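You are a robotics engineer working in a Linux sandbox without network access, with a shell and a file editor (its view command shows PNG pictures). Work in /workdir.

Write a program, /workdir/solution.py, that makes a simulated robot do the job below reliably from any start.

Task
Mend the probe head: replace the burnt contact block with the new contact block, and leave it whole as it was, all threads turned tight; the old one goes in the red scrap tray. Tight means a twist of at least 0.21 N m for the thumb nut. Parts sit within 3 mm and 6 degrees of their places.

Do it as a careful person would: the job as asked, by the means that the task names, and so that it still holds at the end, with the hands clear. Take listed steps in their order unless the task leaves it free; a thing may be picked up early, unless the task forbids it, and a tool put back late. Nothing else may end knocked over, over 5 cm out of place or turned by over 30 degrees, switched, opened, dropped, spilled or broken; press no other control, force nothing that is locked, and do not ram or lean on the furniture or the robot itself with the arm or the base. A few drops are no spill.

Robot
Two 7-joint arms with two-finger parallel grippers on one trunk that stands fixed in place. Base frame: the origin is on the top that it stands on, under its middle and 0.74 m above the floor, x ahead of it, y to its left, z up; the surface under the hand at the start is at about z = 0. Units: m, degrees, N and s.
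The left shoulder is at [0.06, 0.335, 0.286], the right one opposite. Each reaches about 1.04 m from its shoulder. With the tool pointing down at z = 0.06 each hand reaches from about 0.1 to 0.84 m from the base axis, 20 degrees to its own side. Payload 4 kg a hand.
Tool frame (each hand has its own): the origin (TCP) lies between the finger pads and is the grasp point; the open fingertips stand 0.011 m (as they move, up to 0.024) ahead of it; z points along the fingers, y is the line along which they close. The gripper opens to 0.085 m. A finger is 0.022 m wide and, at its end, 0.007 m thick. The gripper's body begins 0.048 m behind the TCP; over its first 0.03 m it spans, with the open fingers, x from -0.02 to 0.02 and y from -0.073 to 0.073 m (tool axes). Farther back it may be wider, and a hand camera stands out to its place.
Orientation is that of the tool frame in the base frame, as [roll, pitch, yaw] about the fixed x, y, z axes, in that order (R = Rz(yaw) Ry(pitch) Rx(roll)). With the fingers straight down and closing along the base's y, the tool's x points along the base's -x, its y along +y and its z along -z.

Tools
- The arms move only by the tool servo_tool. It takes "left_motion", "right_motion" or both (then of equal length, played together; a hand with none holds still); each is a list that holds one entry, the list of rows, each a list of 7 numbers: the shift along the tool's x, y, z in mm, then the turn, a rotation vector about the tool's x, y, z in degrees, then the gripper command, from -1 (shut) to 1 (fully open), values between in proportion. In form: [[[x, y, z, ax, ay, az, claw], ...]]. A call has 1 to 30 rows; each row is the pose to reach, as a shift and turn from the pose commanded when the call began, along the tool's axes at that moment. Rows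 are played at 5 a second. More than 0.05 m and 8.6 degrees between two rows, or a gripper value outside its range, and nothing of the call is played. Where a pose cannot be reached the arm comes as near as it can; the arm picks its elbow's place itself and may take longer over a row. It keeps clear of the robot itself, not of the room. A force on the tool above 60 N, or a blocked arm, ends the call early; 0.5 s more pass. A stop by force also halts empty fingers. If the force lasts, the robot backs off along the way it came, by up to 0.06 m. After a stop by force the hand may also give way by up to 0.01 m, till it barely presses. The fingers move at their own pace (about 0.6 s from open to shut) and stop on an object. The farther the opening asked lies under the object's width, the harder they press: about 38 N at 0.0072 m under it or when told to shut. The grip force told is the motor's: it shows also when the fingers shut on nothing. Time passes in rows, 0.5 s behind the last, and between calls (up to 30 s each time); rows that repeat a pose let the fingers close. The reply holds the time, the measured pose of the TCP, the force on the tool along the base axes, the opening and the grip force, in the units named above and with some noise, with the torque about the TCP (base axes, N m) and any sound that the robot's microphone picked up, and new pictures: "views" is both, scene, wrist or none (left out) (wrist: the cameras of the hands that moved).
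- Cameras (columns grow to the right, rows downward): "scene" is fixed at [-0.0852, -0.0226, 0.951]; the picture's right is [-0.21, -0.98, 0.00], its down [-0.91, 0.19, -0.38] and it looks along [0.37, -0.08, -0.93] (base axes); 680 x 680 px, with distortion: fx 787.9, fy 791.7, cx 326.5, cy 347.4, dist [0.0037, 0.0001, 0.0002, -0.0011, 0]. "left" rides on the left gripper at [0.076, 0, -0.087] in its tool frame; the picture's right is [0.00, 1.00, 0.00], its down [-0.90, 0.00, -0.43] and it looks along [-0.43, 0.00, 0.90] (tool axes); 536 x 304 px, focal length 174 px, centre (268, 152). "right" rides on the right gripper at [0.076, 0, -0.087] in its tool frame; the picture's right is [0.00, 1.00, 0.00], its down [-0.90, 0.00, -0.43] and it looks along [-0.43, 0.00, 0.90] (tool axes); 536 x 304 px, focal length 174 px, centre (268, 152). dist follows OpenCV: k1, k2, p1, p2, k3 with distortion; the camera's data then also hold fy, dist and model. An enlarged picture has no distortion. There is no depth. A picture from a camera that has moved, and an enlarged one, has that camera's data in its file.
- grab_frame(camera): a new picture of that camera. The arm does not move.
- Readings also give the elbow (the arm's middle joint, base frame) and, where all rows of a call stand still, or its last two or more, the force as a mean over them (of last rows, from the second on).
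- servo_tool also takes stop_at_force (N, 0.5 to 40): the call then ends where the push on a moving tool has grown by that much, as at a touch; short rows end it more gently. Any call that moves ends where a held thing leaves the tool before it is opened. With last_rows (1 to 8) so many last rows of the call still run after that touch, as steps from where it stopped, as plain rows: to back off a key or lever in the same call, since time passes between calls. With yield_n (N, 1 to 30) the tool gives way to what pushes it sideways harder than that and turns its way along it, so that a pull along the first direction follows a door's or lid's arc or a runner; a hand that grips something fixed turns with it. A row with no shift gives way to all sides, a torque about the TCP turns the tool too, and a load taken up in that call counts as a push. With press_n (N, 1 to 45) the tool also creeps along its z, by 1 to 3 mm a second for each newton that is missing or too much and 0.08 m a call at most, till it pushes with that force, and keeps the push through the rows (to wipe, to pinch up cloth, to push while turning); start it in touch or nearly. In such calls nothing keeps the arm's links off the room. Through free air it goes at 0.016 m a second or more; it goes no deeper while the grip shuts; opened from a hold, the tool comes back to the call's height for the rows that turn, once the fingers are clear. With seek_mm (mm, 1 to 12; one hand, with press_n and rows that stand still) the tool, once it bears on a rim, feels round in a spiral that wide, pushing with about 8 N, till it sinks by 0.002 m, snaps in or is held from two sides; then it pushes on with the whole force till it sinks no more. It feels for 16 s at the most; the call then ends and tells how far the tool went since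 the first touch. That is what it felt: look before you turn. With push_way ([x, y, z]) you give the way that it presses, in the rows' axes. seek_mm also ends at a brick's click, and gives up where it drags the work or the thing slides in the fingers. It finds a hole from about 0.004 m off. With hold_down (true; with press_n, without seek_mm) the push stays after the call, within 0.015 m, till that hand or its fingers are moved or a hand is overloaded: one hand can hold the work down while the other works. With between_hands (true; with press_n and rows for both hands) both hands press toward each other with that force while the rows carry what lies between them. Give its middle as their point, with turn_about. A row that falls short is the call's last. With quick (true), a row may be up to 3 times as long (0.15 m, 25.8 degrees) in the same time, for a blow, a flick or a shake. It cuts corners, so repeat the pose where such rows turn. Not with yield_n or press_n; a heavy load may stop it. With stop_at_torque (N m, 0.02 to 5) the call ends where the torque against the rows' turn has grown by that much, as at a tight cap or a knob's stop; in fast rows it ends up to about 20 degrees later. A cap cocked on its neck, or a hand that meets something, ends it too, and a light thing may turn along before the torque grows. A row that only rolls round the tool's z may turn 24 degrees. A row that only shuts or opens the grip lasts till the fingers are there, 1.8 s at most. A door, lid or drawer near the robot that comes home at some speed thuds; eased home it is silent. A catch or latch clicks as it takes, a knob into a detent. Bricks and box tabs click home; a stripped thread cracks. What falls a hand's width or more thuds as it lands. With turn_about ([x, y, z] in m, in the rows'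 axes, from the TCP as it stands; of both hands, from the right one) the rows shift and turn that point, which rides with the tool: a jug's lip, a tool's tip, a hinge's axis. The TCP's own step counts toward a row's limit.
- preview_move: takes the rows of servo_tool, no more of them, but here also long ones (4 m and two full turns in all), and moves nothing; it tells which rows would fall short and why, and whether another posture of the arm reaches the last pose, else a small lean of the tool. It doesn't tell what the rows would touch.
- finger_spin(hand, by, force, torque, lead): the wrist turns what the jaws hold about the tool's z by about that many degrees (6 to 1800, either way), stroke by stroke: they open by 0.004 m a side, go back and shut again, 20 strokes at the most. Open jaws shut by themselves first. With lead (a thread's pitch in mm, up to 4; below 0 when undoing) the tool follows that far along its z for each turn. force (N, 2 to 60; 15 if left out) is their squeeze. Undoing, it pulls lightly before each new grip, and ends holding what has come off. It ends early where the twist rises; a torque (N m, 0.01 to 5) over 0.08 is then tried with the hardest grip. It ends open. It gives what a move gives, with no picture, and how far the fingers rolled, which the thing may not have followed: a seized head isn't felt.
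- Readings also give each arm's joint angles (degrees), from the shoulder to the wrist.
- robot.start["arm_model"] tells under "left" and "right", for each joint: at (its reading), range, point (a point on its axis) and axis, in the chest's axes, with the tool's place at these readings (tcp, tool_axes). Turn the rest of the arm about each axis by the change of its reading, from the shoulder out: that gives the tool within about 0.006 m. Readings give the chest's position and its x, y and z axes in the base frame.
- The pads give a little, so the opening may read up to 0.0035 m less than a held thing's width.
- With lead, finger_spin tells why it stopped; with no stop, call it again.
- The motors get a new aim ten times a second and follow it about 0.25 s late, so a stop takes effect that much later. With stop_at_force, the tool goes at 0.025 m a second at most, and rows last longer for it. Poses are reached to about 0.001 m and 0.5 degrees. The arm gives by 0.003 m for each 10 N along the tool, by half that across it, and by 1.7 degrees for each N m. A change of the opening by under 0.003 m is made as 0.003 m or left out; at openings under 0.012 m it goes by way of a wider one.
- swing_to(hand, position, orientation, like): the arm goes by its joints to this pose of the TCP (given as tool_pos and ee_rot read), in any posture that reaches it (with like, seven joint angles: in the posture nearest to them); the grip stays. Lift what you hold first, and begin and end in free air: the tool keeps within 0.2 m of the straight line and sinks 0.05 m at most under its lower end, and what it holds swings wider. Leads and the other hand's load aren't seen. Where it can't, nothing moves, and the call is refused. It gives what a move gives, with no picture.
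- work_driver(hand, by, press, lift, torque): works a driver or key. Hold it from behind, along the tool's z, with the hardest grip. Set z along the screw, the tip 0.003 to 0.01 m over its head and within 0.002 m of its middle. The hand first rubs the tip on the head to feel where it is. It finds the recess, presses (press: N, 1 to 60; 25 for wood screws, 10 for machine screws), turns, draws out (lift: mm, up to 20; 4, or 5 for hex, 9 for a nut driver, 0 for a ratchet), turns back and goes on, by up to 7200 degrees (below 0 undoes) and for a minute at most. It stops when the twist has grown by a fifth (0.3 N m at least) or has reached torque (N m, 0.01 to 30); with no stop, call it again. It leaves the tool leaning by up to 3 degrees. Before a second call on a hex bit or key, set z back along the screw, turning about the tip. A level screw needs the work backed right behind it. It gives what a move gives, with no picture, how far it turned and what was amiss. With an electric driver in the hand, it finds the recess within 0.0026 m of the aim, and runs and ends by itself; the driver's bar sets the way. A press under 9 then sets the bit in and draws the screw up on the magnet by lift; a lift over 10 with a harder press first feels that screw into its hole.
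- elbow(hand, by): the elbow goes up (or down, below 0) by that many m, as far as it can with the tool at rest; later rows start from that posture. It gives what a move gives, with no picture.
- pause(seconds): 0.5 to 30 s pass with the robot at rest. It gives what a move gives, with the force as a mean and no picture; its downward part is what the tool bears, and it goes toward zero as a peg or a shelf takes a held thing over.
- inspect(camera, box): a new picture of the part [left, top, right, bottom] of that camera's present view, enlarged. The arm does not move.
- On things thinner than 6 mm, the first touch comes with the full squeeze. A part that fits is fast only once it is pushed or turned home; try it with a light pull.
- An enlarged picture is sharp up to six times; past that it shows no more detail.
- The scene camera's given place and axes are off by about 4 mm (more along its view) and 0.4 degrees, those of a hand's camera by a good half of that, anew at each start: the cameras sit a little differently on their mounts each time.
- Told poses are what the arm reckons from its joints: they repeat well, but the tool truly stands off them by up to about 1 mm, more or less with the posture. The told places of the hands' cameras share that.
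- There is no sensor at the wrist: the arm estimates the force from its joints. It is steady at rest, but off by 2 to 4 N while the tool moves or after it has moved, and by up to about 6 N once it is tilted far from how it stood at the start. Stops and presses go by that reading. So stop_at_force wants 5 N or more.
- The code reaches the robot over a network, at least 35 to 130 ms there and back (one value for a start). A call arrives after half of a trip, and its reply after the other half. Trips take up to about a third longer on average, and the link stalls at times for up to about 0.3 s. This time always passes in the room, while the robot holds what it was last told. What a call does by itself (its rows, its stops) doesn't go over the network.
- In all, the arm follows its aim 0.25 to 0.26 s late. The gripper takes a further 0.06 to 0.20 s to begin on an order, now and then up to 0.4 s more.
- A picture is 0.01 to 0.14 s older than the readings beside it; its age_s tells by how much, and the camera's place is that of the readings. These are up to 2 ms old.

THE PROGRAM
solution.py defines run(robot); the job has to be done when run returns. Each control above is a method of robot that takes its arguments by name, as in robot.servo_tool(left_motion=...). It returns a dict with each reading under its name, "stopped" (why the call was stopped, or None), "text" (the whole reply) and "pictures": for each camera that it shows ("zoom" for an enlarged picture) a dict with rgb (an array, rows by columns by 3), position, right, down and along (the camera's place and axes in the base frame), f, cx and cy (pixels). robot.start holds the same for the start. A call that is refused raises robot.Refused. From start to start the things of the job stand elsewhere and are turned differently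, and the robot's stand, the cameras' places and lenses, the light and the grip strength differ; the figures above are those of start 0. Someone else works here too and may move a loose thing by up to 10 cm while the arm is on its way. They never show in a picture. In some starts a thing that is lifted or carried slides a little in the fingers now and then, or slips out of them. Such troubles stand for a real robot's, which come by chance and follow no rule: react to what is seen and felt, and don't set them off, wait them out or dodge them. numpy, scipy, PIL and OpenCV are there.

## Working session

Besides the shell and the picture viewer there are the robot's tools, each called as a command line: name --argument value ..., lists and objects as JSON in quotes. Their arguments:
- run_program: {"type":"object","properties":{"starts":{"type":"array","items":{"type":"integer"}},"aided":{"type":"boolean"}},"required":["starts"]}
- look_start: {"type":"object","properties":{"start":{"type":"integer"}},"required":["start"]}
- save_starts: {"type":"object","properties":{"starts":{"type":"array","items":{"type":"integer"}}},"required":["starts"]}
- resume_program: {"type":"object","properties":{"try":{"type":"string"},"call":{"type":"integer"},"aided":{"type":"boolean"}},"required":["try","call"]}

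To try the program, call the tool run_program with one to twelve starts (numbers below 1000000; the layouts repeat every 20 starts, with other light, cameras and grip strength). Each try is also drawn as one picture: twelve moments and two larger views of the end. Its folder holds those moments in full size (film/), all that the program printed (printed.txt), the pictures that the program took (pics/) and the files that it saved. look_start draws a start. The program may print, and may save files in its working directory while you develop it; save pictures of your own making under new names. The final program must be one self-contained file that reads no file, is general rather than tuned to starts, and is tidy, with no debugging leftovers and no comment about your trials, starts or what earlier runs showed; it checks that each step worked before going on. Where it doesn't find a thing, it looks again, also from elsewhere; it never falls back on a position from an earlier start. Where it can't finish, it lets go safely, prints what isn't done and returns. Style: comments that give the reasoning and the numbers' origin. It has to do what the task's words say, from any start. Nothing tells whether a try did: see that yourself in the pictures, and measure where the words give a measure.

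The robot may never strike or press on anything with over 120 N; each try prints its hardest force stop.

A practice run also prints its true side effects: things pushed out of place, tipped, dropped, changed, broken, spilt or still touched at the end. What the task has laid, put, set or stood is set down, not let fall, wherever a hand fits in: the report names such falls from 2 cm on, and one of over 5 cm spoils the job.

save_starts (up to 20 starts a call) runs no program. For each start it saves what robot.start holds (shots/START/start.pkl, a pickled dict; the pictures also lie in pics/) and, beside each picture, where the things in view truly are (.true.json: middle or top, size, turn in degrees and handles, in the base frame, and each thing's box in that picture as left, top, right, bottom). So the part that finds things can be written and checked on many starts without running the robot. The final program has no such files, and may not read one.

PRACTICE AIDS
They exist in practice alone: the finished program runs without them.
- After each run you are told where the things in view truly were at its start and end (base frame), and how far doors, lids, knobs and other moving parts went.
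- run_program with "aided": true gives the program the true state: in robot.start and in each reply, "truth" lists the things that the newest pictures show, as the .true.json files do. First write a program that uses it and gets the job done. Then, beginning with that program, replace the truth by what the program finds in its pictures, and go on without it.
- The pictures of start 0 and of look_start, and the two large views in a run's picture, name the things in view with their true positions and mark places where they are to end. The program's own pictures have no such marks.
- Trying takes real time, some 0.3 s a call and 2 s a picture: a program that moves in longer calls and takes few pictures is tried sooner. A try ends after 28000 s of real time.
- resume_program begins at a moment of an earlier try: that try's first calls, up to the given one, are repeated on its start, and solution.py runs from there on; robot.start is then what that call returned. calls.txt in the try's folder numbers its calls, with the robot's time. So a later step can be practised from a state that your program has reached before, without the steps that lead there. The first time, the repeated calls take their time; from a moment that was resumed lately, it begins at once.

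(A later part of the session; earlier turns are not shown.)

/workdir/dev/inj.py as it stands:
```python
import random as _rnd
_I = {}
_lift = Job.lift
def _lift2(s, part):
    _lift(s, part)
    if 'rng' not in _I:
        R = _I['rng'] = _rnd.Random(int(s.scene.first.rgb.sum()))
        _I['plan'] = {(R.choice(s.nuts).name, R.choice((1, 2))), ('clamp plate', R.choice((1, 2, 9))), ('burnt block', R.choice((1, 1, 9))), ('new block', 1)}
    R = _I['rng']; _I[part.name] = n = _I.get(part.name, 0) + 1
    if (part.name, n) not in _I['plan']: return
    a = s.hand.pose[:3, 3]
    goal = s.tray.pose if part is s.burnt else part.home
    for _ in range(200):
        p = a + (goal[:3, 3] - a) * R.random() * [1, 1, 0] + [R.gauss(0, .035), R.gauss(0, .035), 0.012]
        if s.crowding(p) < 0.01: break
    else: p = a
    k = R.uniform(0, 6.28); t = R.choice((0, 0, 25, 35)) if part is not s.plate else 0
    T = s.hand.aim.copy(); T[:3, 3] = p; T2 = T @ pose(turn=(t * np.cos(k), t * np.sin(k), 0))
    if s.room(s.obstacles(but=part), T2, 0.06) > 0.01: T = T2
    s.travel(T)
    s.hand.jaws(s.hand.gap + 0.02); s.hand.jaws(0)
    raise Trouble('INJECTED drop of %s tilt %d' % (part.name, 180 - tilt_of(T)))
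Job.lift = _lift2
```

```bash
cd /workdir && python - <<'E'
import cv2,numpy as np
ims=[cv2.imread('runs/021_start%d/film.png'%s)[600:1000] for s in (44,46,56,50,40)]
cv2.imwrite('/tmp/a.png',np.vstack(ims))
E
L(){ grep -v "stroke\|pull\|elbow\|preview\|fit2" runs/021_start$1/log.txt | awk -v a=$2 -v b=$3 '$1>a && $1<b' | cut -c1-160; echo; }; L 44 498 620; L 46 569 606; L 40 739 792; L 61 508 535;  L 61 615 660
```

```text
 499.6 >>   INJECTED drop of clamp plate tilt 0
 504.2 EXAM clamp plate 0 0.00 None
 508.9 EXAM clamp plate 0 0.88 [272.9 153.3  16.3] y-97.8 t0.0
 508.9 PICK clamp plate w 0.04 tilt 0 sq True [272.9 153.3  33.1] y82.2 t180.0 twist 15 gap 0.048 hold [ 0.   0.  16.8] y180.0 t180.0
 514.7 still clamp plate True
 518.6 servo_tool ["stopped in row 15 (right hand): the force on the tool changed by as much as was asked; the commanded pose now lies on the row's line, as far
 518.6 >>   the fingers did not get down to the clamp plate
 525.4 EXAM clamp plate 0 0.89 [273.  153.1  16.4] y82.3 t0.0
 525.4 PICK clamp plate w 0.04 tilt 0 sq True [273.  153.1  33.2] y82.3 t180.0 twist 15 gap 0.048 hold [ 0.  -0.  16.8] y-0.0 t180.0
 531.3 still clamp plate True
 535.1 servo_tool ["stopped in row 15 (right hand): the force on the tool changed by as much as was asked; the commanded pose now lies on the row's line, as far
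 535.1 >>   the fingers did not get down to the clamp plate
 542.0 EXAM clamp plate 0 0.89 [272.7 153.1  16.8] y-97.9 t0.0
 542.0 PICK clamp plate w 0.04 tilt 0 sq True [272.7 153.1  33.6] y82.1 t180.0 twist 15 gap 0.048 hold [ 0.   0.  16.8] y180.0 t180.0
 547.7 still clamp plate True
 551.5 servo_tool ["stopped in row 15 (right hand): the force on the tool changed by as much as was asked; the commanded pose now lies on the row's line, as far
 551.5 >>   the fingers did not get down to the clamp plate
 558.3 EXAM clamp plate 0 0.88 [272.9 153.3  16.8] y82.3 t0.0
 558.3 PICK clamp plate w 0.04 tilt 0 sq True [272.9 153.3  33.7] y82.3 t180.0 twist 15 gap 0.048 hold [ 0.  -0.  16.8] y-0.0 t180.0
 563.9 still clamp plate True
 567.7 servo_tool ["stopped in row 15 (right hand): the force on the tool changed by as much as was asked; the commanded pose now lies on the row's line, as far
 567.7 >>   the fingers did not get down to the clamp plate
 574.6 EXAM clamp plate 0 0.88 [272.7 153.3  16.4] y82.1 t0.0
 574.6 PICK clamp plate w 0.04 tilt 0 sq False [275.3 172.1  36.2] y82.1 t180.0 twist 14 gap 0.048 hold [-19.    0.   19.8] y-0.0 t180.0
 580.8 still clamp plate True
 587.3 >>   the jaws missed the clamp plate
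 594.2 EXAM clamp plate 0 0.83 [282.3 154.4  11.6] y-101.9 t23.9
 594.2 >>   the right hand cannot get at the clamp plate
 605.8 parked right [ 518.8 -379.6  421.7] y-5.7 t179.6 [9.4, 21.6, 26.6, 60.1, -9.3, 100.2, 8.2]
 617.7 EXAM clamp plate 0 0.94 [281.  154.   10.9] y78.0 t24.3
 617.7 >>   the left hand cannot get at the clamp plate

 570.8 >>   INJECTED drop of burnt block tilt 0
 576.3 EXAM burnt block 0 0.00 None
 581.1 EXAM burnt block 0 0.75 [ 465.8 -138.5   16.1] y-144.5 t111.4
 581.1 >>   the right hand cannot get at the burnt block
 592.7 parked right [ 358.2 -359.9  419.4] y-5.1 t179.7 [-2.2, -2.2, 3.7, 88.1, 0.1, 93.8, 0.8]
 604.8 EXAM burnt block 0 0.78 [ 467.  -135.7   16.7] y-144.5 t110.7
 604.8 >>   the left hand cannot get at the burnt block

 740.4 >>   INJECTED drop of clamp plate tilt 0
 744.5 EXAM clamp plate 0 0.00 None
 748.6 EXAM clamp plate 0 0.88 [354.9  30.6   8.4] y-100.7 t15.7
 748.6 >>   the left hand cannot get at the clamp plate
 758.0 parked left [360.3 441.4 418.7] y19.5 t179.9 [-3.1, 0.5, 17.8, 85.5, -0.1, 94.0, 1.4]
 768.6 EXAM clamp plate 0 0.89 [354.7  29.    7.9] y-100.2 t14.1
 768.6 PICK clamp plate w 0.04 tilt 0 sq False [350.6 -21.   27.2] y79.8 t165.9 twist 33 gap 0.058 hold [50.   0.  19.8] y180.0 t180.0
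 776.5 still clamp plate True
 781.7 servo_tool ['stops so far: 1, the hardest at 60 N', 'stopped in row 1 (right hand): the force on the tool passed its limit at 60 N (the readings are from
 783.0 servo_tool ['stops so far: 1, the hardest at 60 N'] [17.7, -12.1]
 783.0 >>   the jaws missed the clamp plate
 784.4 servo_tool ['stops so far: 1, the hardest at 60 N'] [17.7, -13.1]
 785.6 servo_tool ['stops so far: 1, the hardest at 60 N'] [17.7, -13.1]
 788.4 servo_tool ['stops so far: 1, the hardest at 60 N'] [17.7, -2.9]
 790.4 servo_tool ['stops so far: 1, the hardest at 60 N'] [17.7, -2.3]
 790.4 EXAM clamp plate 0 0.82 [360.8  28.2   3. ] y79.6 t0.0
 790.4 >>   the right hand cannot get at the clamp plate

 509.4 >>   INJECTED drop of clamp plate tilt 0
 516.2 EXAM clamp plate 0 0.86 [192.7 153.2   8.9] y-131.1 t18.0
 516.2 >>   the right hand cannot get at the clamp plate
 525.1 parked right [460.5 -98.3 420.5] y30.5 t179.8 [22.9, 22.0, -12.0, 58.7, 4.5, 99.9, -2.9]
 533.9 EXAM clamp plate 0 0.91 [191.  157.3   8.6] y-131.2 t16.5
 533.9 >>   the left hand cannot get at the clamp plate

 616.3 EXAM clamp plate 0 0.91 [190.6 157.3   8.6] y48.8 t16.7
 616.3 >>   the left hand cannot get at the clamp plate
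 628.7 parked left [359.  600.9 420.5] y43.0 t179.8 [-30.1, 12.3, 16.3, 72.0, -3.3, 96.0, 2.8]
 637.5 EXAM clamp plate 0 0.86 [192.6 153.    9.3] y48.8 t17.2
 637.5 PICK clamp plate w 0.04 tilt 0 sq False [168.  133.7  28.7] y48.8 t162.8 twist -28 gap 0.048 hold [31.  -0.  19.8] y-0.0 t180.0
 643.5 still clamp plate True
 649.0 closed 0.04 F 37.8 [-0.5  0.2  0.2] fz 2.2
```

View /tmp/a.png

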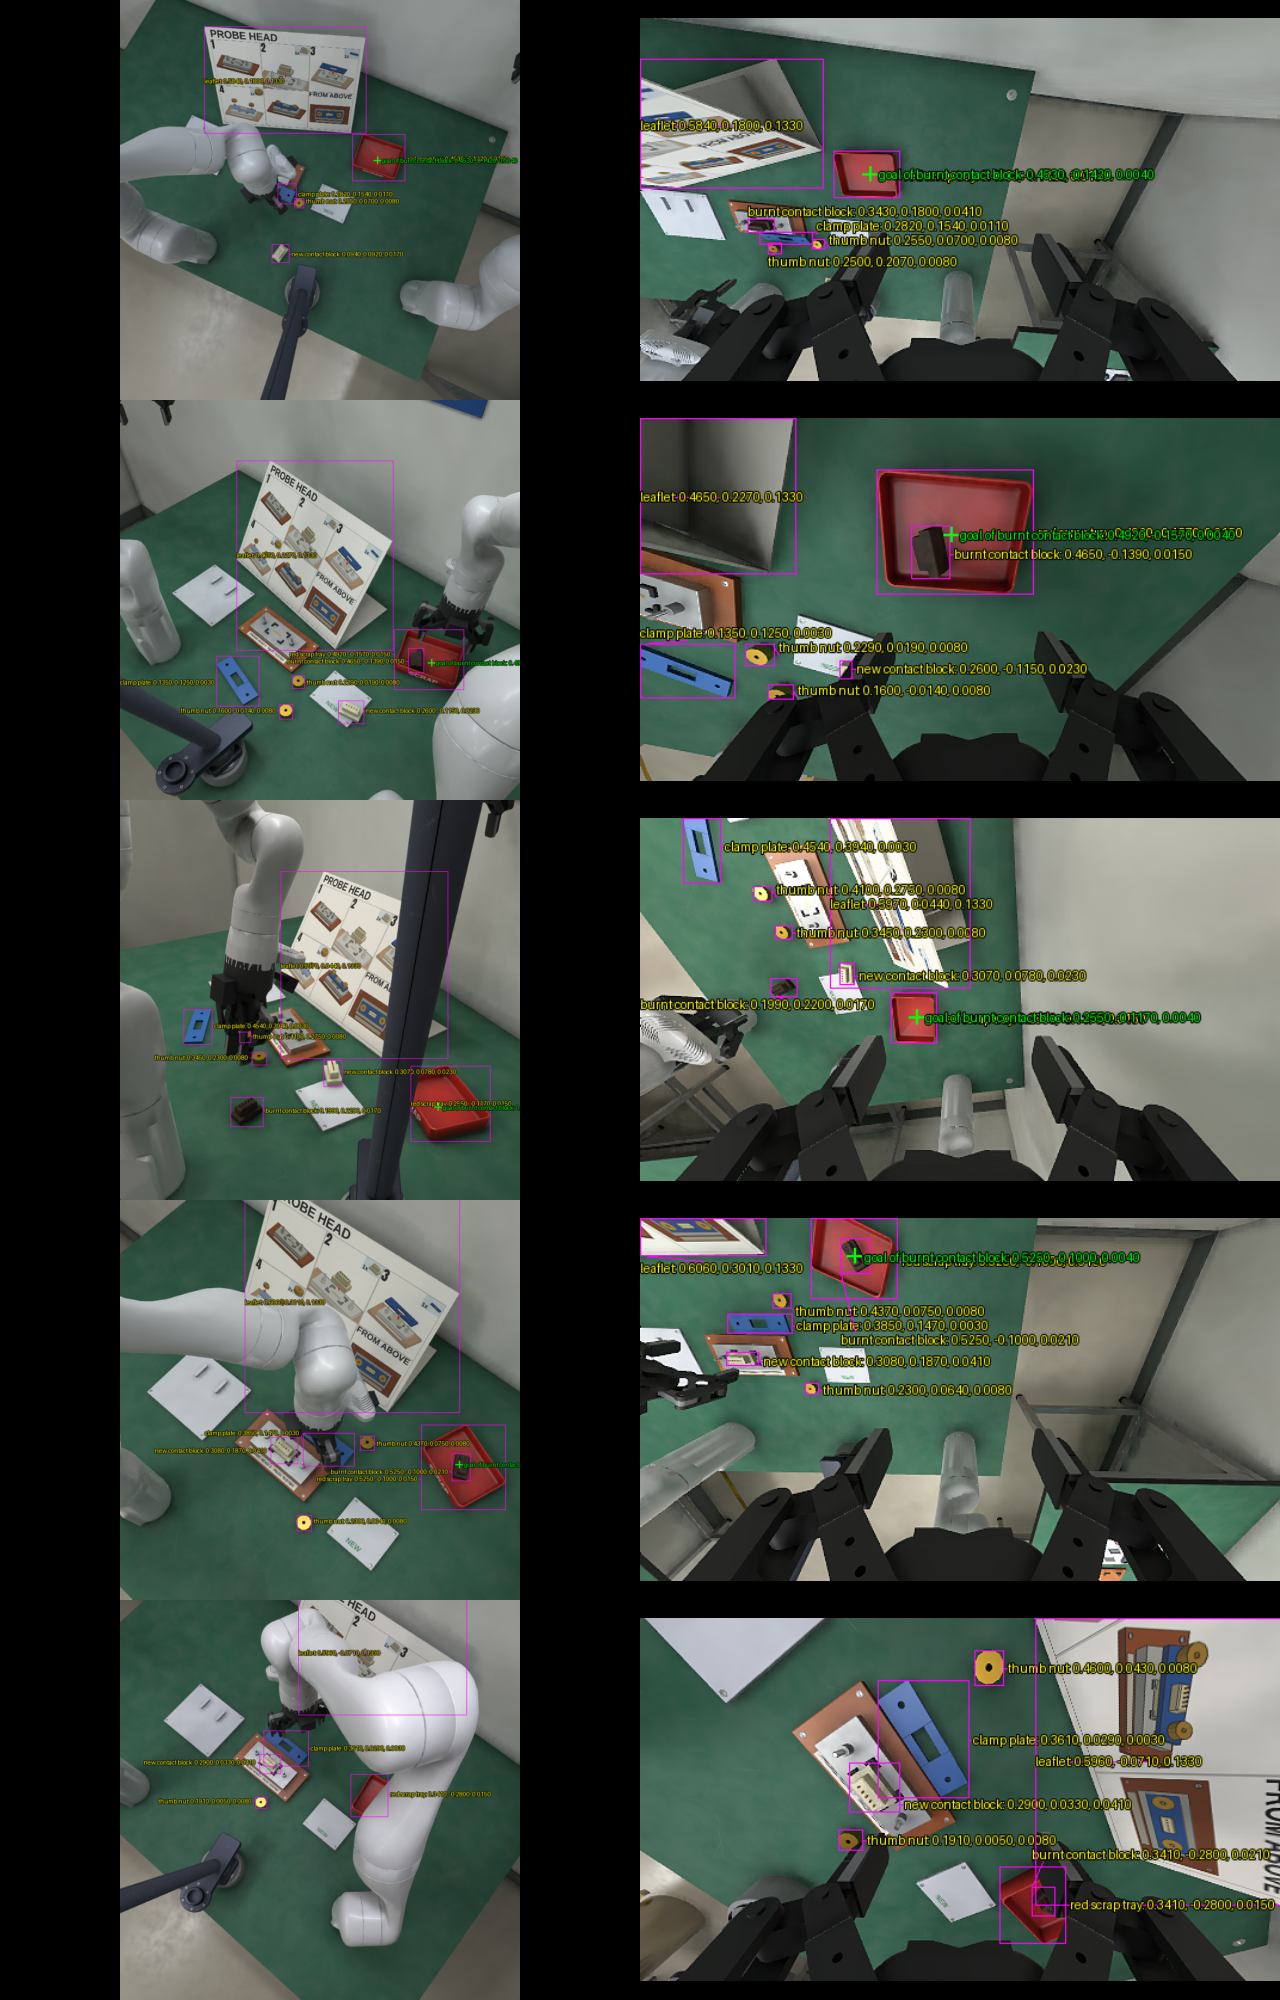

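```bash
cd /workdir && L(){ grep -v "stroke\|pull\|elbow\|fit2\|force on the tool changed" runs/021_start$1/log.txt | awk -v a=$2 -v b=$3 '$1>a && $1<b' | awk '!/preview/ || c++<3' | cut -c1-170; echo; }; L 56 519 720; L 51 729 775; for s in 40 44 50; do tail -1 runs/021_start$s/calls.txt; done; grep -n " 790.4 s\| 788.4 s" runs/021_start40/calls.txt;  grep " 594.[0-9] s" runs/021_start44/calls.txt; grep " 868.[0-9] s" runs/021_start50/calls.txt
```

```text
 520.1 >>   INJECTED drop of burnt block tilt 0
 525.6 EXAM burnt block 0 0.00 None
 529.1 EXAM burnt block 0 0.00 [335.9 -22.8  26.1] y-41.1 t37.8
 537.9 EXAM burnt block 0 0.00 None
 553.4 >>   the burnt block is nowhere to be seen
 558.1 parked left [480.4  98.4 419. ] y-29.2 t179.6 [36.9, 24.0, 14.7, 55.7, -5.7, 100.9, 4.7]
 562.9 EXAM burnt block 0 0.00 None
 566.4 EXAM burnt block 0 0.77 [336.8 -23.5  12.5] y-42.5 t110.7
 566.4 PICK burnt block w 0.036 tilt 0 sq False [326.  -34.6  25.1] y48.3 t159.2 twist 0 gap 0.054 hold [10.  -0.  17.3] y90.0 t90.0
 575.0 still burnt block True
 580.7 closed 0.0359 F 42.7 [-0.6  0.6  1. ] fz 4.6
 595.2 TOUCH burnt block [0.3 0.1 2.2] fz 1.7 hold [10.  -0.  17.3] y90.0 t90.0
 604.7 servo_tool ['right hand out of reach, approached as far as the arm can: row 2 (row 2: the arm would meet the other arm; short by 0.018 m and 0.0 degrees)'] [14.7, 
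 608.5 servo_tool ['the right upper arm leant on something, up to 82 N', 'hardest press of base, trunk or arm so far: 53 N', 'stops so far: 1', 'stopped in row 17 (left h
 608.5 >>   stopped in row 17 (left hand): the arm was blocked (hand on the other arm); the commanded pose is now the measured one
 610.3 servo_tool ['hardest press of base, trunk or arm so far: 53 N', 'stops so far: 1'] [15.5, -64.7]
 611.3 servo_tool ['hardest press of base, trunk or arm so far: 53 N', 'stops so far: 1'] [15.5, -64.2]
 613.9 parked right [ 499.7 -139.2  419.4] y24.1 t179.8 [18.9, 24.1, -8.4, 55.3, 3.7, 100.6, -1.8]
 618.7 servo_tool ['hardest press of base, trunk or arm so far: 53 N', 'stops so far: 1'] [8.5, -8.5]
 620.5 servo_tool ['hardest press of base, trunk or arm so far: 53 N', 'stops so far: 1'] [13.3, -8.5]
 622.3 servo_tool ['hardest press of base, trunk or arm so far: 53 N', 'stops so far: 1'] [-5.3, -8.5]
 622.3 EXAM burnt block 0 0.88 [203.7 225.9  14.3] y74.6 t90.1
 622.3 PICK burnt block w 0.036 tilt 60 sq False [220.9 221.   26.2] y-15.0 t149.9 twist 20 gap 0.054 hold [-9.5 -0.  19.3] y-90.0 t120.0
 629.8 servo_tool ['hardest press of base, trunk or arm so far: 53 N', 'stops so far: 1'] [-5.3, -8.5]
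 632.7 servo_tool ['hardest press of base, trunk or arm so far: 53 N', 'stops so far: 1'] [6.6, -8.5]
 632.7 still burnt block True
 636.6 servo_tool ['hardest press of base, trunk or arm so far: 53 N', 'stops so far: 1'] [6.0, -8.5]
 637.7 servo_tool ['hardest press of base, trunk or arm so far: 53 N', 'stops so far: 1'] [6.0, -8.5]
 637.7 closed 0.0359 F 42.6 [ 0.1 -0.3  0.2] fz 0.2
 640.3 servo_tool ['hardest press of base, trunk or arm so far: 53 N', 'stops so far: 1'] [7.4, -8.5]
 640.3 preview 11 left hand would fall short: row 10, 11 (row 10: the arm would meet the robot's body; short by 0.001 m and 3.0 degrees; no clear posture reaches the last
 645.7 servo_tool ['hardest press of base, trunk or arm so far: 53 N', 'stops so far: 1'] [-34.0, -8.5]
 650.5 servo_tool ['hardest press of base, trunk or arm so far: 53 N', 'stops so far: 1'] [-20.8, -8.5]
 653.4 TOUCH burnt block [0.1 0.1 0.4] fz 0.1 hold [-9.5 -0.  19.3] y-90.0 t120.0
 654.6 servo_tool ['hardest press of base, trunk or arm so far: 53 N', 'stops so far: 1'] [-25.6, -8.5]
 655.9 servo_tool ['hardest press of base, trunk or arm so far: 53 N', 'stops so far: 1'] [-30.0, -8.5]
 657.1 servo_tool ['hardest press of base, trunk or arm so far: 53 N', 'stops so far: 1'] [-30.0, -8.5]
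 662.3 servo_tool ['hardest press of base, trunk or arm so far: 53 N', 'stops so far: 1'] [-39.8, -8.5]
 665.6 servo_tool ['hardest press of base, trunk or arm so far: 53 N', 'stops so far: 1'] [-48.3, -8.5]
 667.8 EXAM burnt block 0 0.83 [199.7 219.6  16.5] y-40.6 t0.0
 667.8 PICK burnt block w 0.016 tilt -15 sq False [198.9 220.3  39.9] y-40.6 t165.0 twist 0 gap 0.034 hold [ 7.  -0.  22.3] y-0.0 t165.0
 674.6 servo_tool ['hardest press of base, trunk or arm so far: 53 N', 'stops so far: 1'] [-27.6, -8.5]
 676.7 servo_tool ['hardest press of base, trunk or arm so far: 53 N', 'stops so far: 1'] [-25.2, -8.5]
 676.7 still burnt block True
 680.2 servo_tool ['hardest press of base, trunk or arm so far: 53 N', 'stops so far: 1'] [-17.3, -8.5]
 681.3 servo_tool ['hardest press of base, trunk or arm so far: 53 N', 'stops so far: 1'] [-17.3, -8.5]
 681.3 closed 0.016 F 42.8 [ 0.1 -0.2  0.4] fz 1.6
 683.9 servo_tool ['hardest press of base, trunk or arm so far: 53 N', 'stops so far: 1'] [-25.9, -8.5]
 685.5 servo_tool ['hardest press of base, trunk or arm so far: 53 N', 'stops so far: 1'] [-25.5, -8.5]
 688.4 servo_tool ['hardest press of base, trunk or arm so far: 53 N', 'stops so far: 1'] [-19.7, -8.5]
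 691.3 TOUCH burnt block [ 0.1 -0.5  0.5] fz 2 hold [ 7.  -0.  22.3] y-0.0 t165.0
 692.3 servo_tool ['hardest press of base, trunk or arm so far: 53 N', 'stops so far: 1'] [-16.8, -8.5]
 693.4 servo_tool ['hardest press of base, trunk or arm so far: 53 N', 'stops so far: 1'] [-24.7, -8.5]
 694.8 servo_tool ['hardest press of base, trunk or arm so far: 53 N', 'stops so far: 1'] [-24.8, -8.5]
 696.8 servo_tool ['hardest press of base, trunk or arm so far: 53 N', 'stops so far: 1'] [-10.6, -8.5]
 698.7 servo_tool ['hardest press of base, trunk or arm so far: 53 N', 'stops so far: 1'] [-28.2, -8.5]
 698.7 EXAM burnt block 0 0.85 [200.1 219.7  16.5] y-39.8 t0.0
 698.7 PICK burnt block w 0.016 tilt -15 sq False [199.3 220.3  39.9] y-39.8 t165.0 twist 0 gap 0.034 hold [ 7.  -0.  22.3] y-0.0 t165.0
 705.8 servo_tool ['hardest press of base, trunk or arm so far: 53 N', 'stops so far: 1'] [-28.0, -8.5]
 708.0 servo_tool ['hardest press of base, trunk or arm so far: 53 N', 'stops so far: 1'] [-25.8, -8.5]
 708.0 still burnt block True
 711.4 servo_tool ['hardest press of base, trunk or arm so far: 53 N', 'stops so far: 1'] [-17.6, -8.5]
 712.5 servo_tool ['hardest press of base, trunk or arm so far: 53 N', 'stops so far: 1'] [-17.4, -8.5]
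 712.5 closed 0.016 F 42.6 [0.1 0.1 0.4] fz 1.2
 715.1 servo_tool ['hardest press of base, trunk or arm so far: 53 N', 'stops so far: 1'] [-25.8, -8.5]
 716.7 servo_tool ['hardest press of base, trunk or arm so far: 53 N', 'stops so far: 1'] [-25.9, -8.5]
 719.6 servo_tool ['hardest press of base, trunk or arm so far: 53 N', 'stops so far: 1'] [-20.1, -8.5]

 730.3 >>   INJECTED drop of burnt block tilt 34
 735.3 EXAM burnt block 0 0.00 None
 738.0 EXAM burnt block 0 0.00 None
 740.4 EXAM burnt block 0 0.00 None
 749.6 EXAM burnt block 0 0.00 None
 753.3 >>   the burnt block is nowhere to be seen
 759.5 parked right [ 499.7 -139.7  420.7] y24.1 t179.8 [31.1, 23.8, 14.6, 55.7, -6.1, 101.1, 5.3]
 767.0 EXAM burnt block 0 0.00 None
 771.1 EXAM burnt block 0 0.87 [285.2  31.5  16.5] y-37.8 t0.0
 771.1 PICK burnt block w 0.016 tilt 0 sq True [285.2  31.5  39. ] y-37.8 t180.0 twist 15 gap 0.034 hold [ 0.  -0.  22.5] y-0.0 t180.0

589 949.3 s inspect
388 703.3 s inspect
600 1067.3 s inspect
498:498 788.4 s servo_tool
501:501 790.4 s servo_tool
330 594.2 s servo_tool
331 594.3 s grab_frame
332 594.5 s inspect
494 868.6 s servo_tool
495 868.7 s grab_frame
496 868.8 s inspect
```

```bash
cd /workdir && cat dev/mk.sh && cat dev/ed.py && wc -l dev/p1.py dev/p2.py dev/dbg.py dev/inj.py && sed -n 1,420p dev/p2.py
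```

```text
#!/bin/bash
# mk.sh [final|inject-file]
cd /workdir/dev
if [ "$1" = final ]; then cat p1.py p2.py > ../solution.py
elif [ -n "$1" ]; then (cat p1.py p2.py; sed "/^#INJECT/r $1" dbg.py) > ../solution.py
else cat p1.py p2.py dbg.py > ../solution.py; fi
python -m py_compile ../solution.py && wc -l ../solution.py
def sub(f,*pairs):
    s=open('/workdir/dev/'+f).read()
    for a,b in zip(pairs[::2],pairs[1::2]):
        assert s.count(a)==1,(s.count(a),a)
        s=s.replace(a,b)
    open('/workdir/dev/'+f,'w').write(s)
  465 dev/p1.py
  900 dev/p2.py
   85 dev/dbg.py
   23 dev/inj.py
 1473 total


# ---------------------------------------------------------------- the arms

WRIST = (0, 0, -0.31)  # in the tool frame, from the arm's model
WIDE = 0.085    # the jaws' full opening
TOUCH = 7       # N; the told force is off by up to 4 N in motion
STROKE = 240    # degrees; half of it to either side keeps the wrist well off its stops at 175
CLEAR = 0.07    # what is carried stays this high: the head, the tallest thing, reaches 0.058
HIGH = 0.42     # a hand this high turns freely over the leaflet, which reaches 0.265


class OutOfReach(Trouble):
    """This hand cannot see or get at a thing; the other one may."""


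def down(point, yaw, tilt=0.0):
    """The tool pointing down, with its camera toward the bearing yaw and raised by tilt."""
    return level(point, yaw) @ pose(turn=(180, 0, 0)) @ pose(turn=(0, tilt, 0))


def fingertip(gap):
    """How far (mm) the tips stand ahead of the TCP: an arc through the told 11 and 24 mm."""
    return np.sqrt(57 ** 2 - (gap / MM / 2 - 6.3) ** 2) - 33


def finger_solids(gap):
    """What the pads and their links hide from the hand's camera, in the tool frame."""
    side, tip = gap / MM / 2, fingertip(gap)
    pad = [rect(23, 9, tip, side + 4), rect(23, 9, tip - 38, side + 4)]
    links = [rect(28, 12, tip - 20, side + 11), rect(40, 60, -60, side / 2 + 40)]
    return [np.vstack(solid) * [1, mirror, 1] for solid in (pad, links) for mirror in (1, -1)]


def hand_balls(gap):
    """The hand as balls (x, y, z, radius) in the tool frame."""
    side, tip = gap / MM / 2, fingertip(gap)
    pad = [(x, side + 3.5, tip - z, 3.5) for x in (-7.5, 0, 7.5) for z in (3.5, 10.5, 17.5)]
    link = np.linspace((side + 10, tip - 30, 10), (side / 2 + 38, -62, 15), 5)
    finger = np.array(pad + [(x, *ball) for x in (-6, 6) for ball in link])
    body = [(0, 0, -95, 40), (0, 0, -130, 42)] + [(0, 0, z, 46) for z in range(-170, -330, -40)]
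    fittings = [(81, 0, -96, 23), (60, 25, -165, 27), (60, -25, -165, 27), (-36, 0, -105, 24)]
    return np.vstack([finger, finger * [1, -1, 1, 1], body, fittings]) * MM


class Arm:
    """One arm's readings and motions.

    Its twist is the tool's yaw counted from the line shoulder-tool, which is
    about the angle of the last joint.
    """

    def __init__(self, robot, side):
        self.robot, self.side = robot, side
        self.camera = Camera(robot, side)
        model = robot.start["arm_model"][side]
        self.shoulder = np.add(robot.start["chest position"], model["point"][1])
        self.shoulder_sense, self.wrist_sense = (np.sign(model["axis"][k][2]) for k in (0, 6))
        self.read(robot.start)
        self.aim, self.claw = self.pose, 1.0
        self.mount = inv(self.pose) @ self.camera.first.pose

    def read(self, reply):
        def told(key):
            return reply[f"{self.side}_{key}"]

        turn = Rotation.from_euler("xyz", told("ee_rot"), degrees=True).as_rotvec(degrees=True)
        self.pose = pose(told("tool_pos"), turn)
        self.gap, self.joints = told("finger_gap"), told("joint angles")
        self.lift, self.torque = told("contact_force")[2], told("moment")[2]

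    def azimuth(self, point):
        return bearing(point - self.shoulder)

    def twist(self, T):
        return wrap(bearing((T[0, 0] - T[1, 1], T[1, 0] + T[0, 1])) - self.azimuth(T[:3, 3]))

    def down(self, point, twist=0.0, tilt=0.0):
        return down(point, self.azimuth(point) + twist, tilt)

    def spans(self, T):
        """A quick test of reach: the wrist gets 0.243 to 0.725 from the shoulder."""
        reach = norm(apply(T, WRIST) - self.shoulder)
        return 0.25 < reach < 0.71 and abs(self.twist(T)) < 140

    def way(self, targets, step=0.03):
        """Poses a row apart through the targets, never twisting through the wrist's stops."""
        joint = self.wrist_sense * self.joints[6]
        twist = joint + wrap(self.twist(self.aim) - joint)
        limit, states = max(150, abs(twist) + 5), []
        for T in (self.aim, *targets):
            twist += wrap(self.twist(T) - twist)
            twist = wrap(twist) if abs(twist) > limit else twist
            yaw = self.azimuth(T[:3, 3]) + twist
            states.append(np.r_[T[:3, 3], yaw, turn_of(T @ inv(down((0, 0, 0), yaw)))])
        rows = []
        for a, b in zip(states, states[1:]):
            turn = abs(b[3] - a[3]) + norm(b[4:] - a[4:])  # a row may turn by 8.6 degrees
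            count = int(np.ceil(max(norm(b[:3] - a[:3]) / step, turn / 8.4) - 1e-6))
            rows += list(np.linspace(a, b, count + 1)[1:])
        return [pose(s[:3], s[4:]) @ down((0, 0, 0), s[3]) for s in rows + states[-1:]]

    def motion(self, poses, claw):
        rows, last = [], np.zeros(3)
        for T in poses:
            step = inv(self.aim) @ T
            turn = turn_of(step)
            last = turn * (1 - 360 / norm(turn)) if norm(turn - last) > 180 else turn
            rows.append(np.r_[step[:3, 3] / MM, last, claw].tolist())
        return {f"{self.side}_motion": [rows]}

    def can_reach(self, route, last, gap):
        """Whether the arm gets to the route's end, and on to the last pose, clear of the robot."""
        poses = self.way(route)
        poses = poses[::-(len(poses) // 12 + 1)][::-1] + [last]
        text = self.robot.preview_move(**self.motion(poses, 2 * gap / WIDE - 1))["text"]
        short = re.search(r"row (\d+, )*(\d+)", text)  # the rows that would fall short
        return not short or int(short[2]) < len(poses) - 1

    def play(self, targets, step=0.03, **stops):
        """Move through the targets; returns why the arm stopped early, if it did."""
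        poses = self.way(targets, step)
        for first in range(0, len(poses), 30):
            rows = poses[first:first + 30]
            reply = self.robot.servo_tool(**self.motion(rows, self.claw), **stops)
            self.read(reply)
            self.aim = self.pose if reply["stopped"] else rows[-1]
            if reply["stopped"]:
                return reply["stopped"]
        return None

    def go(self, *targets, step=0.03):
        """Move through free air, as near to the last target as the arm gets."""
        for _ in range(2):
            stopped = self.play(targets, step)
            if stopped:
                raise Trouble(stopped)
            miss = inv(self.aim) @ self.pose
            if norm(miss[:3, 3]) < 0.002 and norm(turn_of(miss)) < 1.5:
                # About half of a miss recurs, so the next move makes up for that half.
                self.aim = self.aim @ pose(miss[:3, 3] / 2, turn_of(miss) / 2)
                return
            self.aim, targets = self.pose, targets[-1:]

    def raised(self, T, z):
        """T raised to the height z; above 0.15 m, only as far as the elbow stays bent."""
        wrist = apply(T, WRIST) - self.shoulder
        ceiling = T[2, 3] - wrist[2] + np.sqrt(max(0.68 ** 2 - wrist[:2] @ wrist[:2], 0))
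        return shifted(T, max(min(z, max(ceiling, 0.15)) - T[2, 3], 0) * UP)

    def rise(self, z):
        if self.aim[2, 3] < z - MM:
            self.go(self.raised(self.aim, z))

    def raise_elbow(self):
        if abs(self.joints[2]) > 30:  # the upper arm's roll is 0 with the elbow on top
            self.read(self.robot.elbow(hand=self.side, by=0.3))

    def back_to_front(self):
        """Whether the shoulder is half a turn round, so that its stops lie amid the work."""
        return self.joints[1] < -5 and abs(self.joints[2]) > 60

    def turn_shoulder_round(self):
        """High up and at easy reach, swing into the plain posture with the elbow on top."""
        self.rise(HIGH)
        azimuth = self.azimuth(self.pose[:3, 3])
        point = apply(level(self.shoulder * [1, 1, 0], azimuth), (0.44, 0, HIGH))
        like = [float(self.shoulder_sense * azimuth), 18, 0, 65, 0, 97, 0]
        try:
            self.read(self.robot.swing_to(hand=self.side, position=point.tolist(),
                                          orientation=[180, 0, float(azimuth)], like=like))
            self.aim = self.pose
        except self.robot.Refused as refusal:
            print(f"  the {self.side} arm keeps its posture: {refusal}")

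    def jaws(self, gap):
        claw = min(2 * gap / WIDE - 1, 1.0)
        if claw != self.claw:
            self.claw = claw
            self.play([])

    def look(self, points=None):
        """A picture, enlarged to these points if there are any, with the fingers masked."""
        view = self.camera.whole() if points is None else self.camera.enlarged(
            self.camera.first.pixels(apply(inv(self.pose @ self.mount), points)))
        view.hidden = view.cover([apply(self.pose, solid) for solid in finger_solids(self.gap)])
        return view


# ---------------------------------------------------------------- finding and handling parts

# hold: the part's pose in the tool frame.  tilt: the tool's, when it lays the part down.
# square: the grip is straight and central, so the part can be put in place with it.
Grasp = namedtuple("Grasp", "hold width tilt square")


class Part:
    def __init__(self, name, shape):
        self.name, self.shape = name, shape
        self.pose = None    # where it was last seen or let go
        self.home = None    # its place on the head
        self.fell = False   # whether it last left the fingers by falling


class Handler:
    """Finds the parts, and picks up, carries and sets down one at a time."""

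    def __init__(self, robot):
        self.hand, self.other = Arm(robot, "left"), Arm(robot, "right")
        self.scene = Camera(robot, "scene")
        self.nuts = [Part("first thumb nut", NUT), Part("second thumb nut", NUT)]
        self.plate, self.tray = Part("clamp plate", PLATE), Part("scrap tray", TRAY)
        self.burnt, self.new = Part("burnt block", BURNT_BLOCK), Part("new block", NEW_BLOCK)
        self.parts = [*self.nuts, self.plate, self.burnt, self.new]
        self.head = None
        self.held = self.grasp = None   # the part last gripped, and how it is held if it still is
        self.troubles = Trouble, robot.Refused
        self.missed = []                # tool poses at which a pick came to nothing
        views = [self.scene.first, self.hand.camera.first, self.other.camera.first]
        self.bench = Bench(views)
        for part in (self.plate, self.new, self.tray):
            part.pose = next(iter(self.bench.candidates(views, part.shape)), None)
        # The leaflet's place is known to about 0.01 m.
        card = self.bench.leaflet @ pose(turn=(60, 0, 0))
        self.leaflet = [box(card, rect(420, 306, 0, y=153), 0.012),
                        box(self.bench.leaflet, LEAFLET[4:], 0.012)]

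    # -------- getting about

    def obstacles(self, but=None):
        boxes = [box(pose((0, 0, -2)), np.zeros((1, 3)), 2), *self.leaflet]  # first, the bench
        if self.head is not None:  # board, base, pocket and studs
            for length, width, z, x in ((192, 128, 8, 0), (143, 61, 24, 0), (56, 36, 28, 0),
                                        (10, 10, 51, STUD), (10, 10, 51, -STUD)):
                corners = np.vstack([rect(length, width, 0), rect(length, width, z)])
                boxes.append(box(self.head @ pose((x, 0, 0)), corners))
        if self.tray.pose is not None:
            for yaw, length, y in ((0, 140, 50), (180, 140, 50), (90, 110, 65), (270, 110, 65)):
                wall = np.vstack([rect(length, 10, -15, y), rect(length, 10, 15, y)])
                boxes.append(box(self.tray.pose @ level((0, 0, 0), yaw), wall))
        return boxes + [box(part.pose, solid) for part in self.parts for solid in part.shape.solids
                        if part is not but and part.pose is not None]

    @staticmethod
    def room(boxes, T, gap):
        """The least distance between the boxes and the hand at T."""
        balls = hand_balls(gap)
        return (clearance(boxes, apply(T, balls[:, :3])) - balls[:, 3]).min()

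    def crowding(self, points):
        """By how much a hand at these points lacks room to turn; its camera sweeps 0.105 m."""
        flat = points[..., :2]
        inside = -outside(self.bench.border, flat.reshape(-1, 2)).reshape(flat.shape[:-1])
        spare = [clearance(self.leaflet, points + 0.09 * UP) - 0.115,
                 inside - 0.13,                                         # walls may stand there
                 norm(flat, axis=-1) - 0.16,                            # the trunk
                 norm(flat - self.other.shoulder[:2], axis=-1) - 0.18,
                 norm(flat - self.hand.shoulder[:2], axis=-1) - 0.3,    # its own reach
                 0.68 - norm(flat - self.hand.shoulder[:2], axis=-1)]
        return -np.clip(spare, None, 0).sum(0)

    def route(self, target):
        """Up, across and down to the target, by the best bend round what stands tall."""
        z = max(self.hand.aim[2, 3], target[2, 3])
        up, over = (self.hand.raised(T, z) for T in (self.hand.aim, target))
        a, b = up[:3, 3], over[:3, 3]
        bends = (a + b) / 2 + np.mgrid[-10:11, -10:11, 0:1].reshape(3, -1).T * 0.03
        # Each centimetre of room that is lacking adds the way's length once more.
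        cost = sum(norm(bends - end, axis=1) ** 1.01
                   * (1 + 100 * self.crowding(np.linspace(end, bends, 12)).mean(0))
                   for end in (a, b))
        turning = self.hand.way([up, over], step=9)
        bend = turning[(len(turning) - 1) // 2].copy()
        bend[:3, 3] = bends[cost.argmin()]
        return [up, bend, over, target]

    def travel(self, target):
        self.hand.go(*self.route(target))
        if self.hand.back_to_front():
            self.hand.turn_shoulder_round()
            self.hand.go(*self.route(target))
        self.hand.raise_elbow()

    def feasible(self, first, last, gap, boxes, margin):
        """Whether the hand can travel to the first pose and go straight on to the last."""
        between = [shifted(first, by) for by in np.linspace(0, last[:3, 3] - first[:3, 3], 8)]
        return (self.hand.spans(first) and self.hand.spans(last)
                and all(self.room(boxes, T, gap) > margin for T in reversed(between))
                and self.hand.can_reach(self.route(first), last, gap))

    def use(self, arm):
        """Work with this arm; the other parks above the leaflet's height, out of its way."""
        if arm is self.hand:
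            return
        spots = self.bench.cells[::4, ::4].reshape(-1, 3) + HIGH * UP
        places = [part.pose[:2, 3] for part in (*self.parts, self.tray) if part.pose is not None]
        swept = np.linspace(self.other.shoulder[:2], [*places, self.other.pose[:2, 3]], 12)
        distance = norm(spots[:, None, :2] - swept.reshape(-1, 2), axis=2).min(1)
        out = spots - self.hand.shoulder
        cost = (5 * self.crowding(spots) - distance.clip(0, 0.4) + 0.1 * norm(out, axis=1)
                + (out[:, 0] < 0.1) + (norm(out, axis=1) > 0.5))  # its reach at this height
        self.hand.jaws(WIDE)
        self.hand.rise(0.2)
        self.travel(self.hand.down(spots[cost.argmin()]))
        self.hand, self.other = self.other, self.hand
        if self.hand.back_to_front():
            self.hand.turn_shoulder_round()

    # -------- looking

    def close_up(self, part, rough, slack):
        """A Sighting of the part from where the hand is."""
        margin = np.array(list(product((-slack, slack), repeat=3))) / 2
        view = self.hand.look((apply(rough, part.shape.corners)[:, None] + margin).reshape(-1, 3))
        return Sighting(self.without_twin(view, part), part.shape, rough, slack)

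    def without_twin(self, view, part):
        """Mask the other nut, so that it is not taken for this one."""
        view.hidden |= view.cover([apply(twin.pose, 1.3 * NUT.corners) for twin in self.nuts
                                   if part.shape is NUT and twin is not part
                                   and twin.pose is not None])
        return view

    def measure(self, part, rough, spread):
        """The part's pose from one close-up, where it is known but for this spread."""
        sighting = self.close_up(part, rough, 0.015)
        leans = (0, 20, -20) if spread[3] > 1 else (0,)
        starts = [rough @ pose(turn=turn) for turn in product(leans, leans, (0, 10, -10))]
        agreement, T = fit([sighting], starts, spread)
        if agreement < 0.4:
            raise Trouble(f"the {part.name} does not show where it should be")
        return T

    def still_there(self, part):
        sighting = self.close_up(part, part.pose, 0.025)
        return len(sighting.outline) > 20 and np.mean(sighting.misfit(part.pose, False) < 5) > 0.9

    def viewpoints(self, point, shape, twist):
        """Two tool poses side by side that see the point, from as nearly overhead as may be."""
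        boxes = self.obstacles()
        stands = ((0.03, 0), (0.09, 0), (-0.03, 0), (0.14, 30), (-0.1, -15))
        for (back, tilt), higher, turn in product(stands, (0, 0.07), (0, 50, -50, 110, -110)):
            T = self.hand.down(np.r_[point[:2], 0.095 + shape.radius + higher], twist + turn)
            pair = [T @ pose((-back, y, 0), (0, tilt, 0)) for y in (-0.04, 0.04)]
            if self.feasible(*pair, WIDE, boxes, 0.01):
                return pair
        return []

    def examine(self, part, guess, twist):
        """(agreement, pose) of the part near the guess, lying any way up, from two viewpoints."""
        sightings = []
        for viewpoint in self.viewpoints(guess[:3, 3], part.shape, twist):
            self.travel(viewpoint)
            blobs = self.without_twin(self.hand.look(), part).blobs(part.shape, guess[2, 3])
            near = sorted((T for _, T in blobs if apart(T, guess) < 0.045),
                          key=lambda T: apart(T, guess))
            if not near:
                break
            sightings.append(self.close_up(part, near[0], 0.025))
        if sum(len(s.outline) > 20 for s in sightings) < 2:
            return 0.0, None
        starts = [level(crossing(sightings), yaw) for yaw in range(0, 360, 25)]
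        ways = [((0, 0, 0), 0.001)] + [(rest, 10) for rest in part.shape.rests]  # level, or not
        fits = [fit(sightings, [T @ pose(turn=rest) for T in starts], (10, 10, 10, lean, lean, 20))
                for rest, lean in ways]
        # Between fits that are about as good, things lie flat, and on the mat.
        agreement, T = max(fits, key=lambda f: f[0] + 0.04 * (abs(wrap(tilt_of(f[1]), 180)) < 2)
                           + 0.03 * (abs(part.shape.foot(f[1])) < 0.0025))
        # Fits are good to 1 mm and 3 degrees: what is that near to level, or to the mat, is so.
        if tilt_of(T) < 4:
            T = level(T[:3, 3], bearing(T[:, 0]))
        foot = part.shape.foot(T)
        if foot < 0.0025:
            T = shifted(T, -foot * UP)
        return agreement * (-0.008 < foot < 0.065), T

    def guesses(self, part):
        """Rough poses for the part: where it was, what shows from here, then from all about."""
        last = self.hand.pose if part.pose is None else part.pose
        tried = [] if part.pose is None else [part.pose]
        yield from list(tried)
        posts = [self.hand.down(apply(level(self.hand.shoulder * [1, 1, 0], azimuth), (r, 0, 0.24)))
                 for r in (0.36, 0.56) for azimuth in range(-75, 76, 30)]
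        posts = [T for T in posts if self.crowding(T[:3, 3]) == 0]
        for post in [None, *sorted(posts, key=lambda T: apart(T, last))]:
            if post is not None:
                if not self.feasible(post, post, WIDE, self.obstacles(), 0.02):
                    continue
                self.travel(post)
            views = [self.without_twin(v, part) for v in (self.hand.look(), self.scene.whole())]
            for T in self.bench.candidates(views, part.shape)[:3]:
                if all(norm((T - old)[:2, 3]) > 0.03 for old in tried):
                    tried.append(T)
                    yield T

    def identify(self, part, guess):
        """The part's pose if it is near the guess; a doubtful look is repeated from elsewhere."""
        best, found = 0.0, None
        for twist in (0, 100, -100):
            agreement, T = self.examine(part, guess, twist)
            if agreement > best:
                best, found = agreement, T
            if not 0.35 < best < 0.7:
                break
        return found if best > 0.55 else None

    def locate(self, part):
        for guess in self.guesses(part):
            found = self.identify(part, guess)
            if found is not None:
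                part.pose = found
                return
        raise OutOfReach(f"the {part.name} is nowhere to be seen")

    # -------- picking up and setting down

    def grasps(self, part):
        """(cost, Grasp) for each way to take the part as it lies.

        The tool can lay a part down at tilts from -30 (the camera nears the mat) to 60
```

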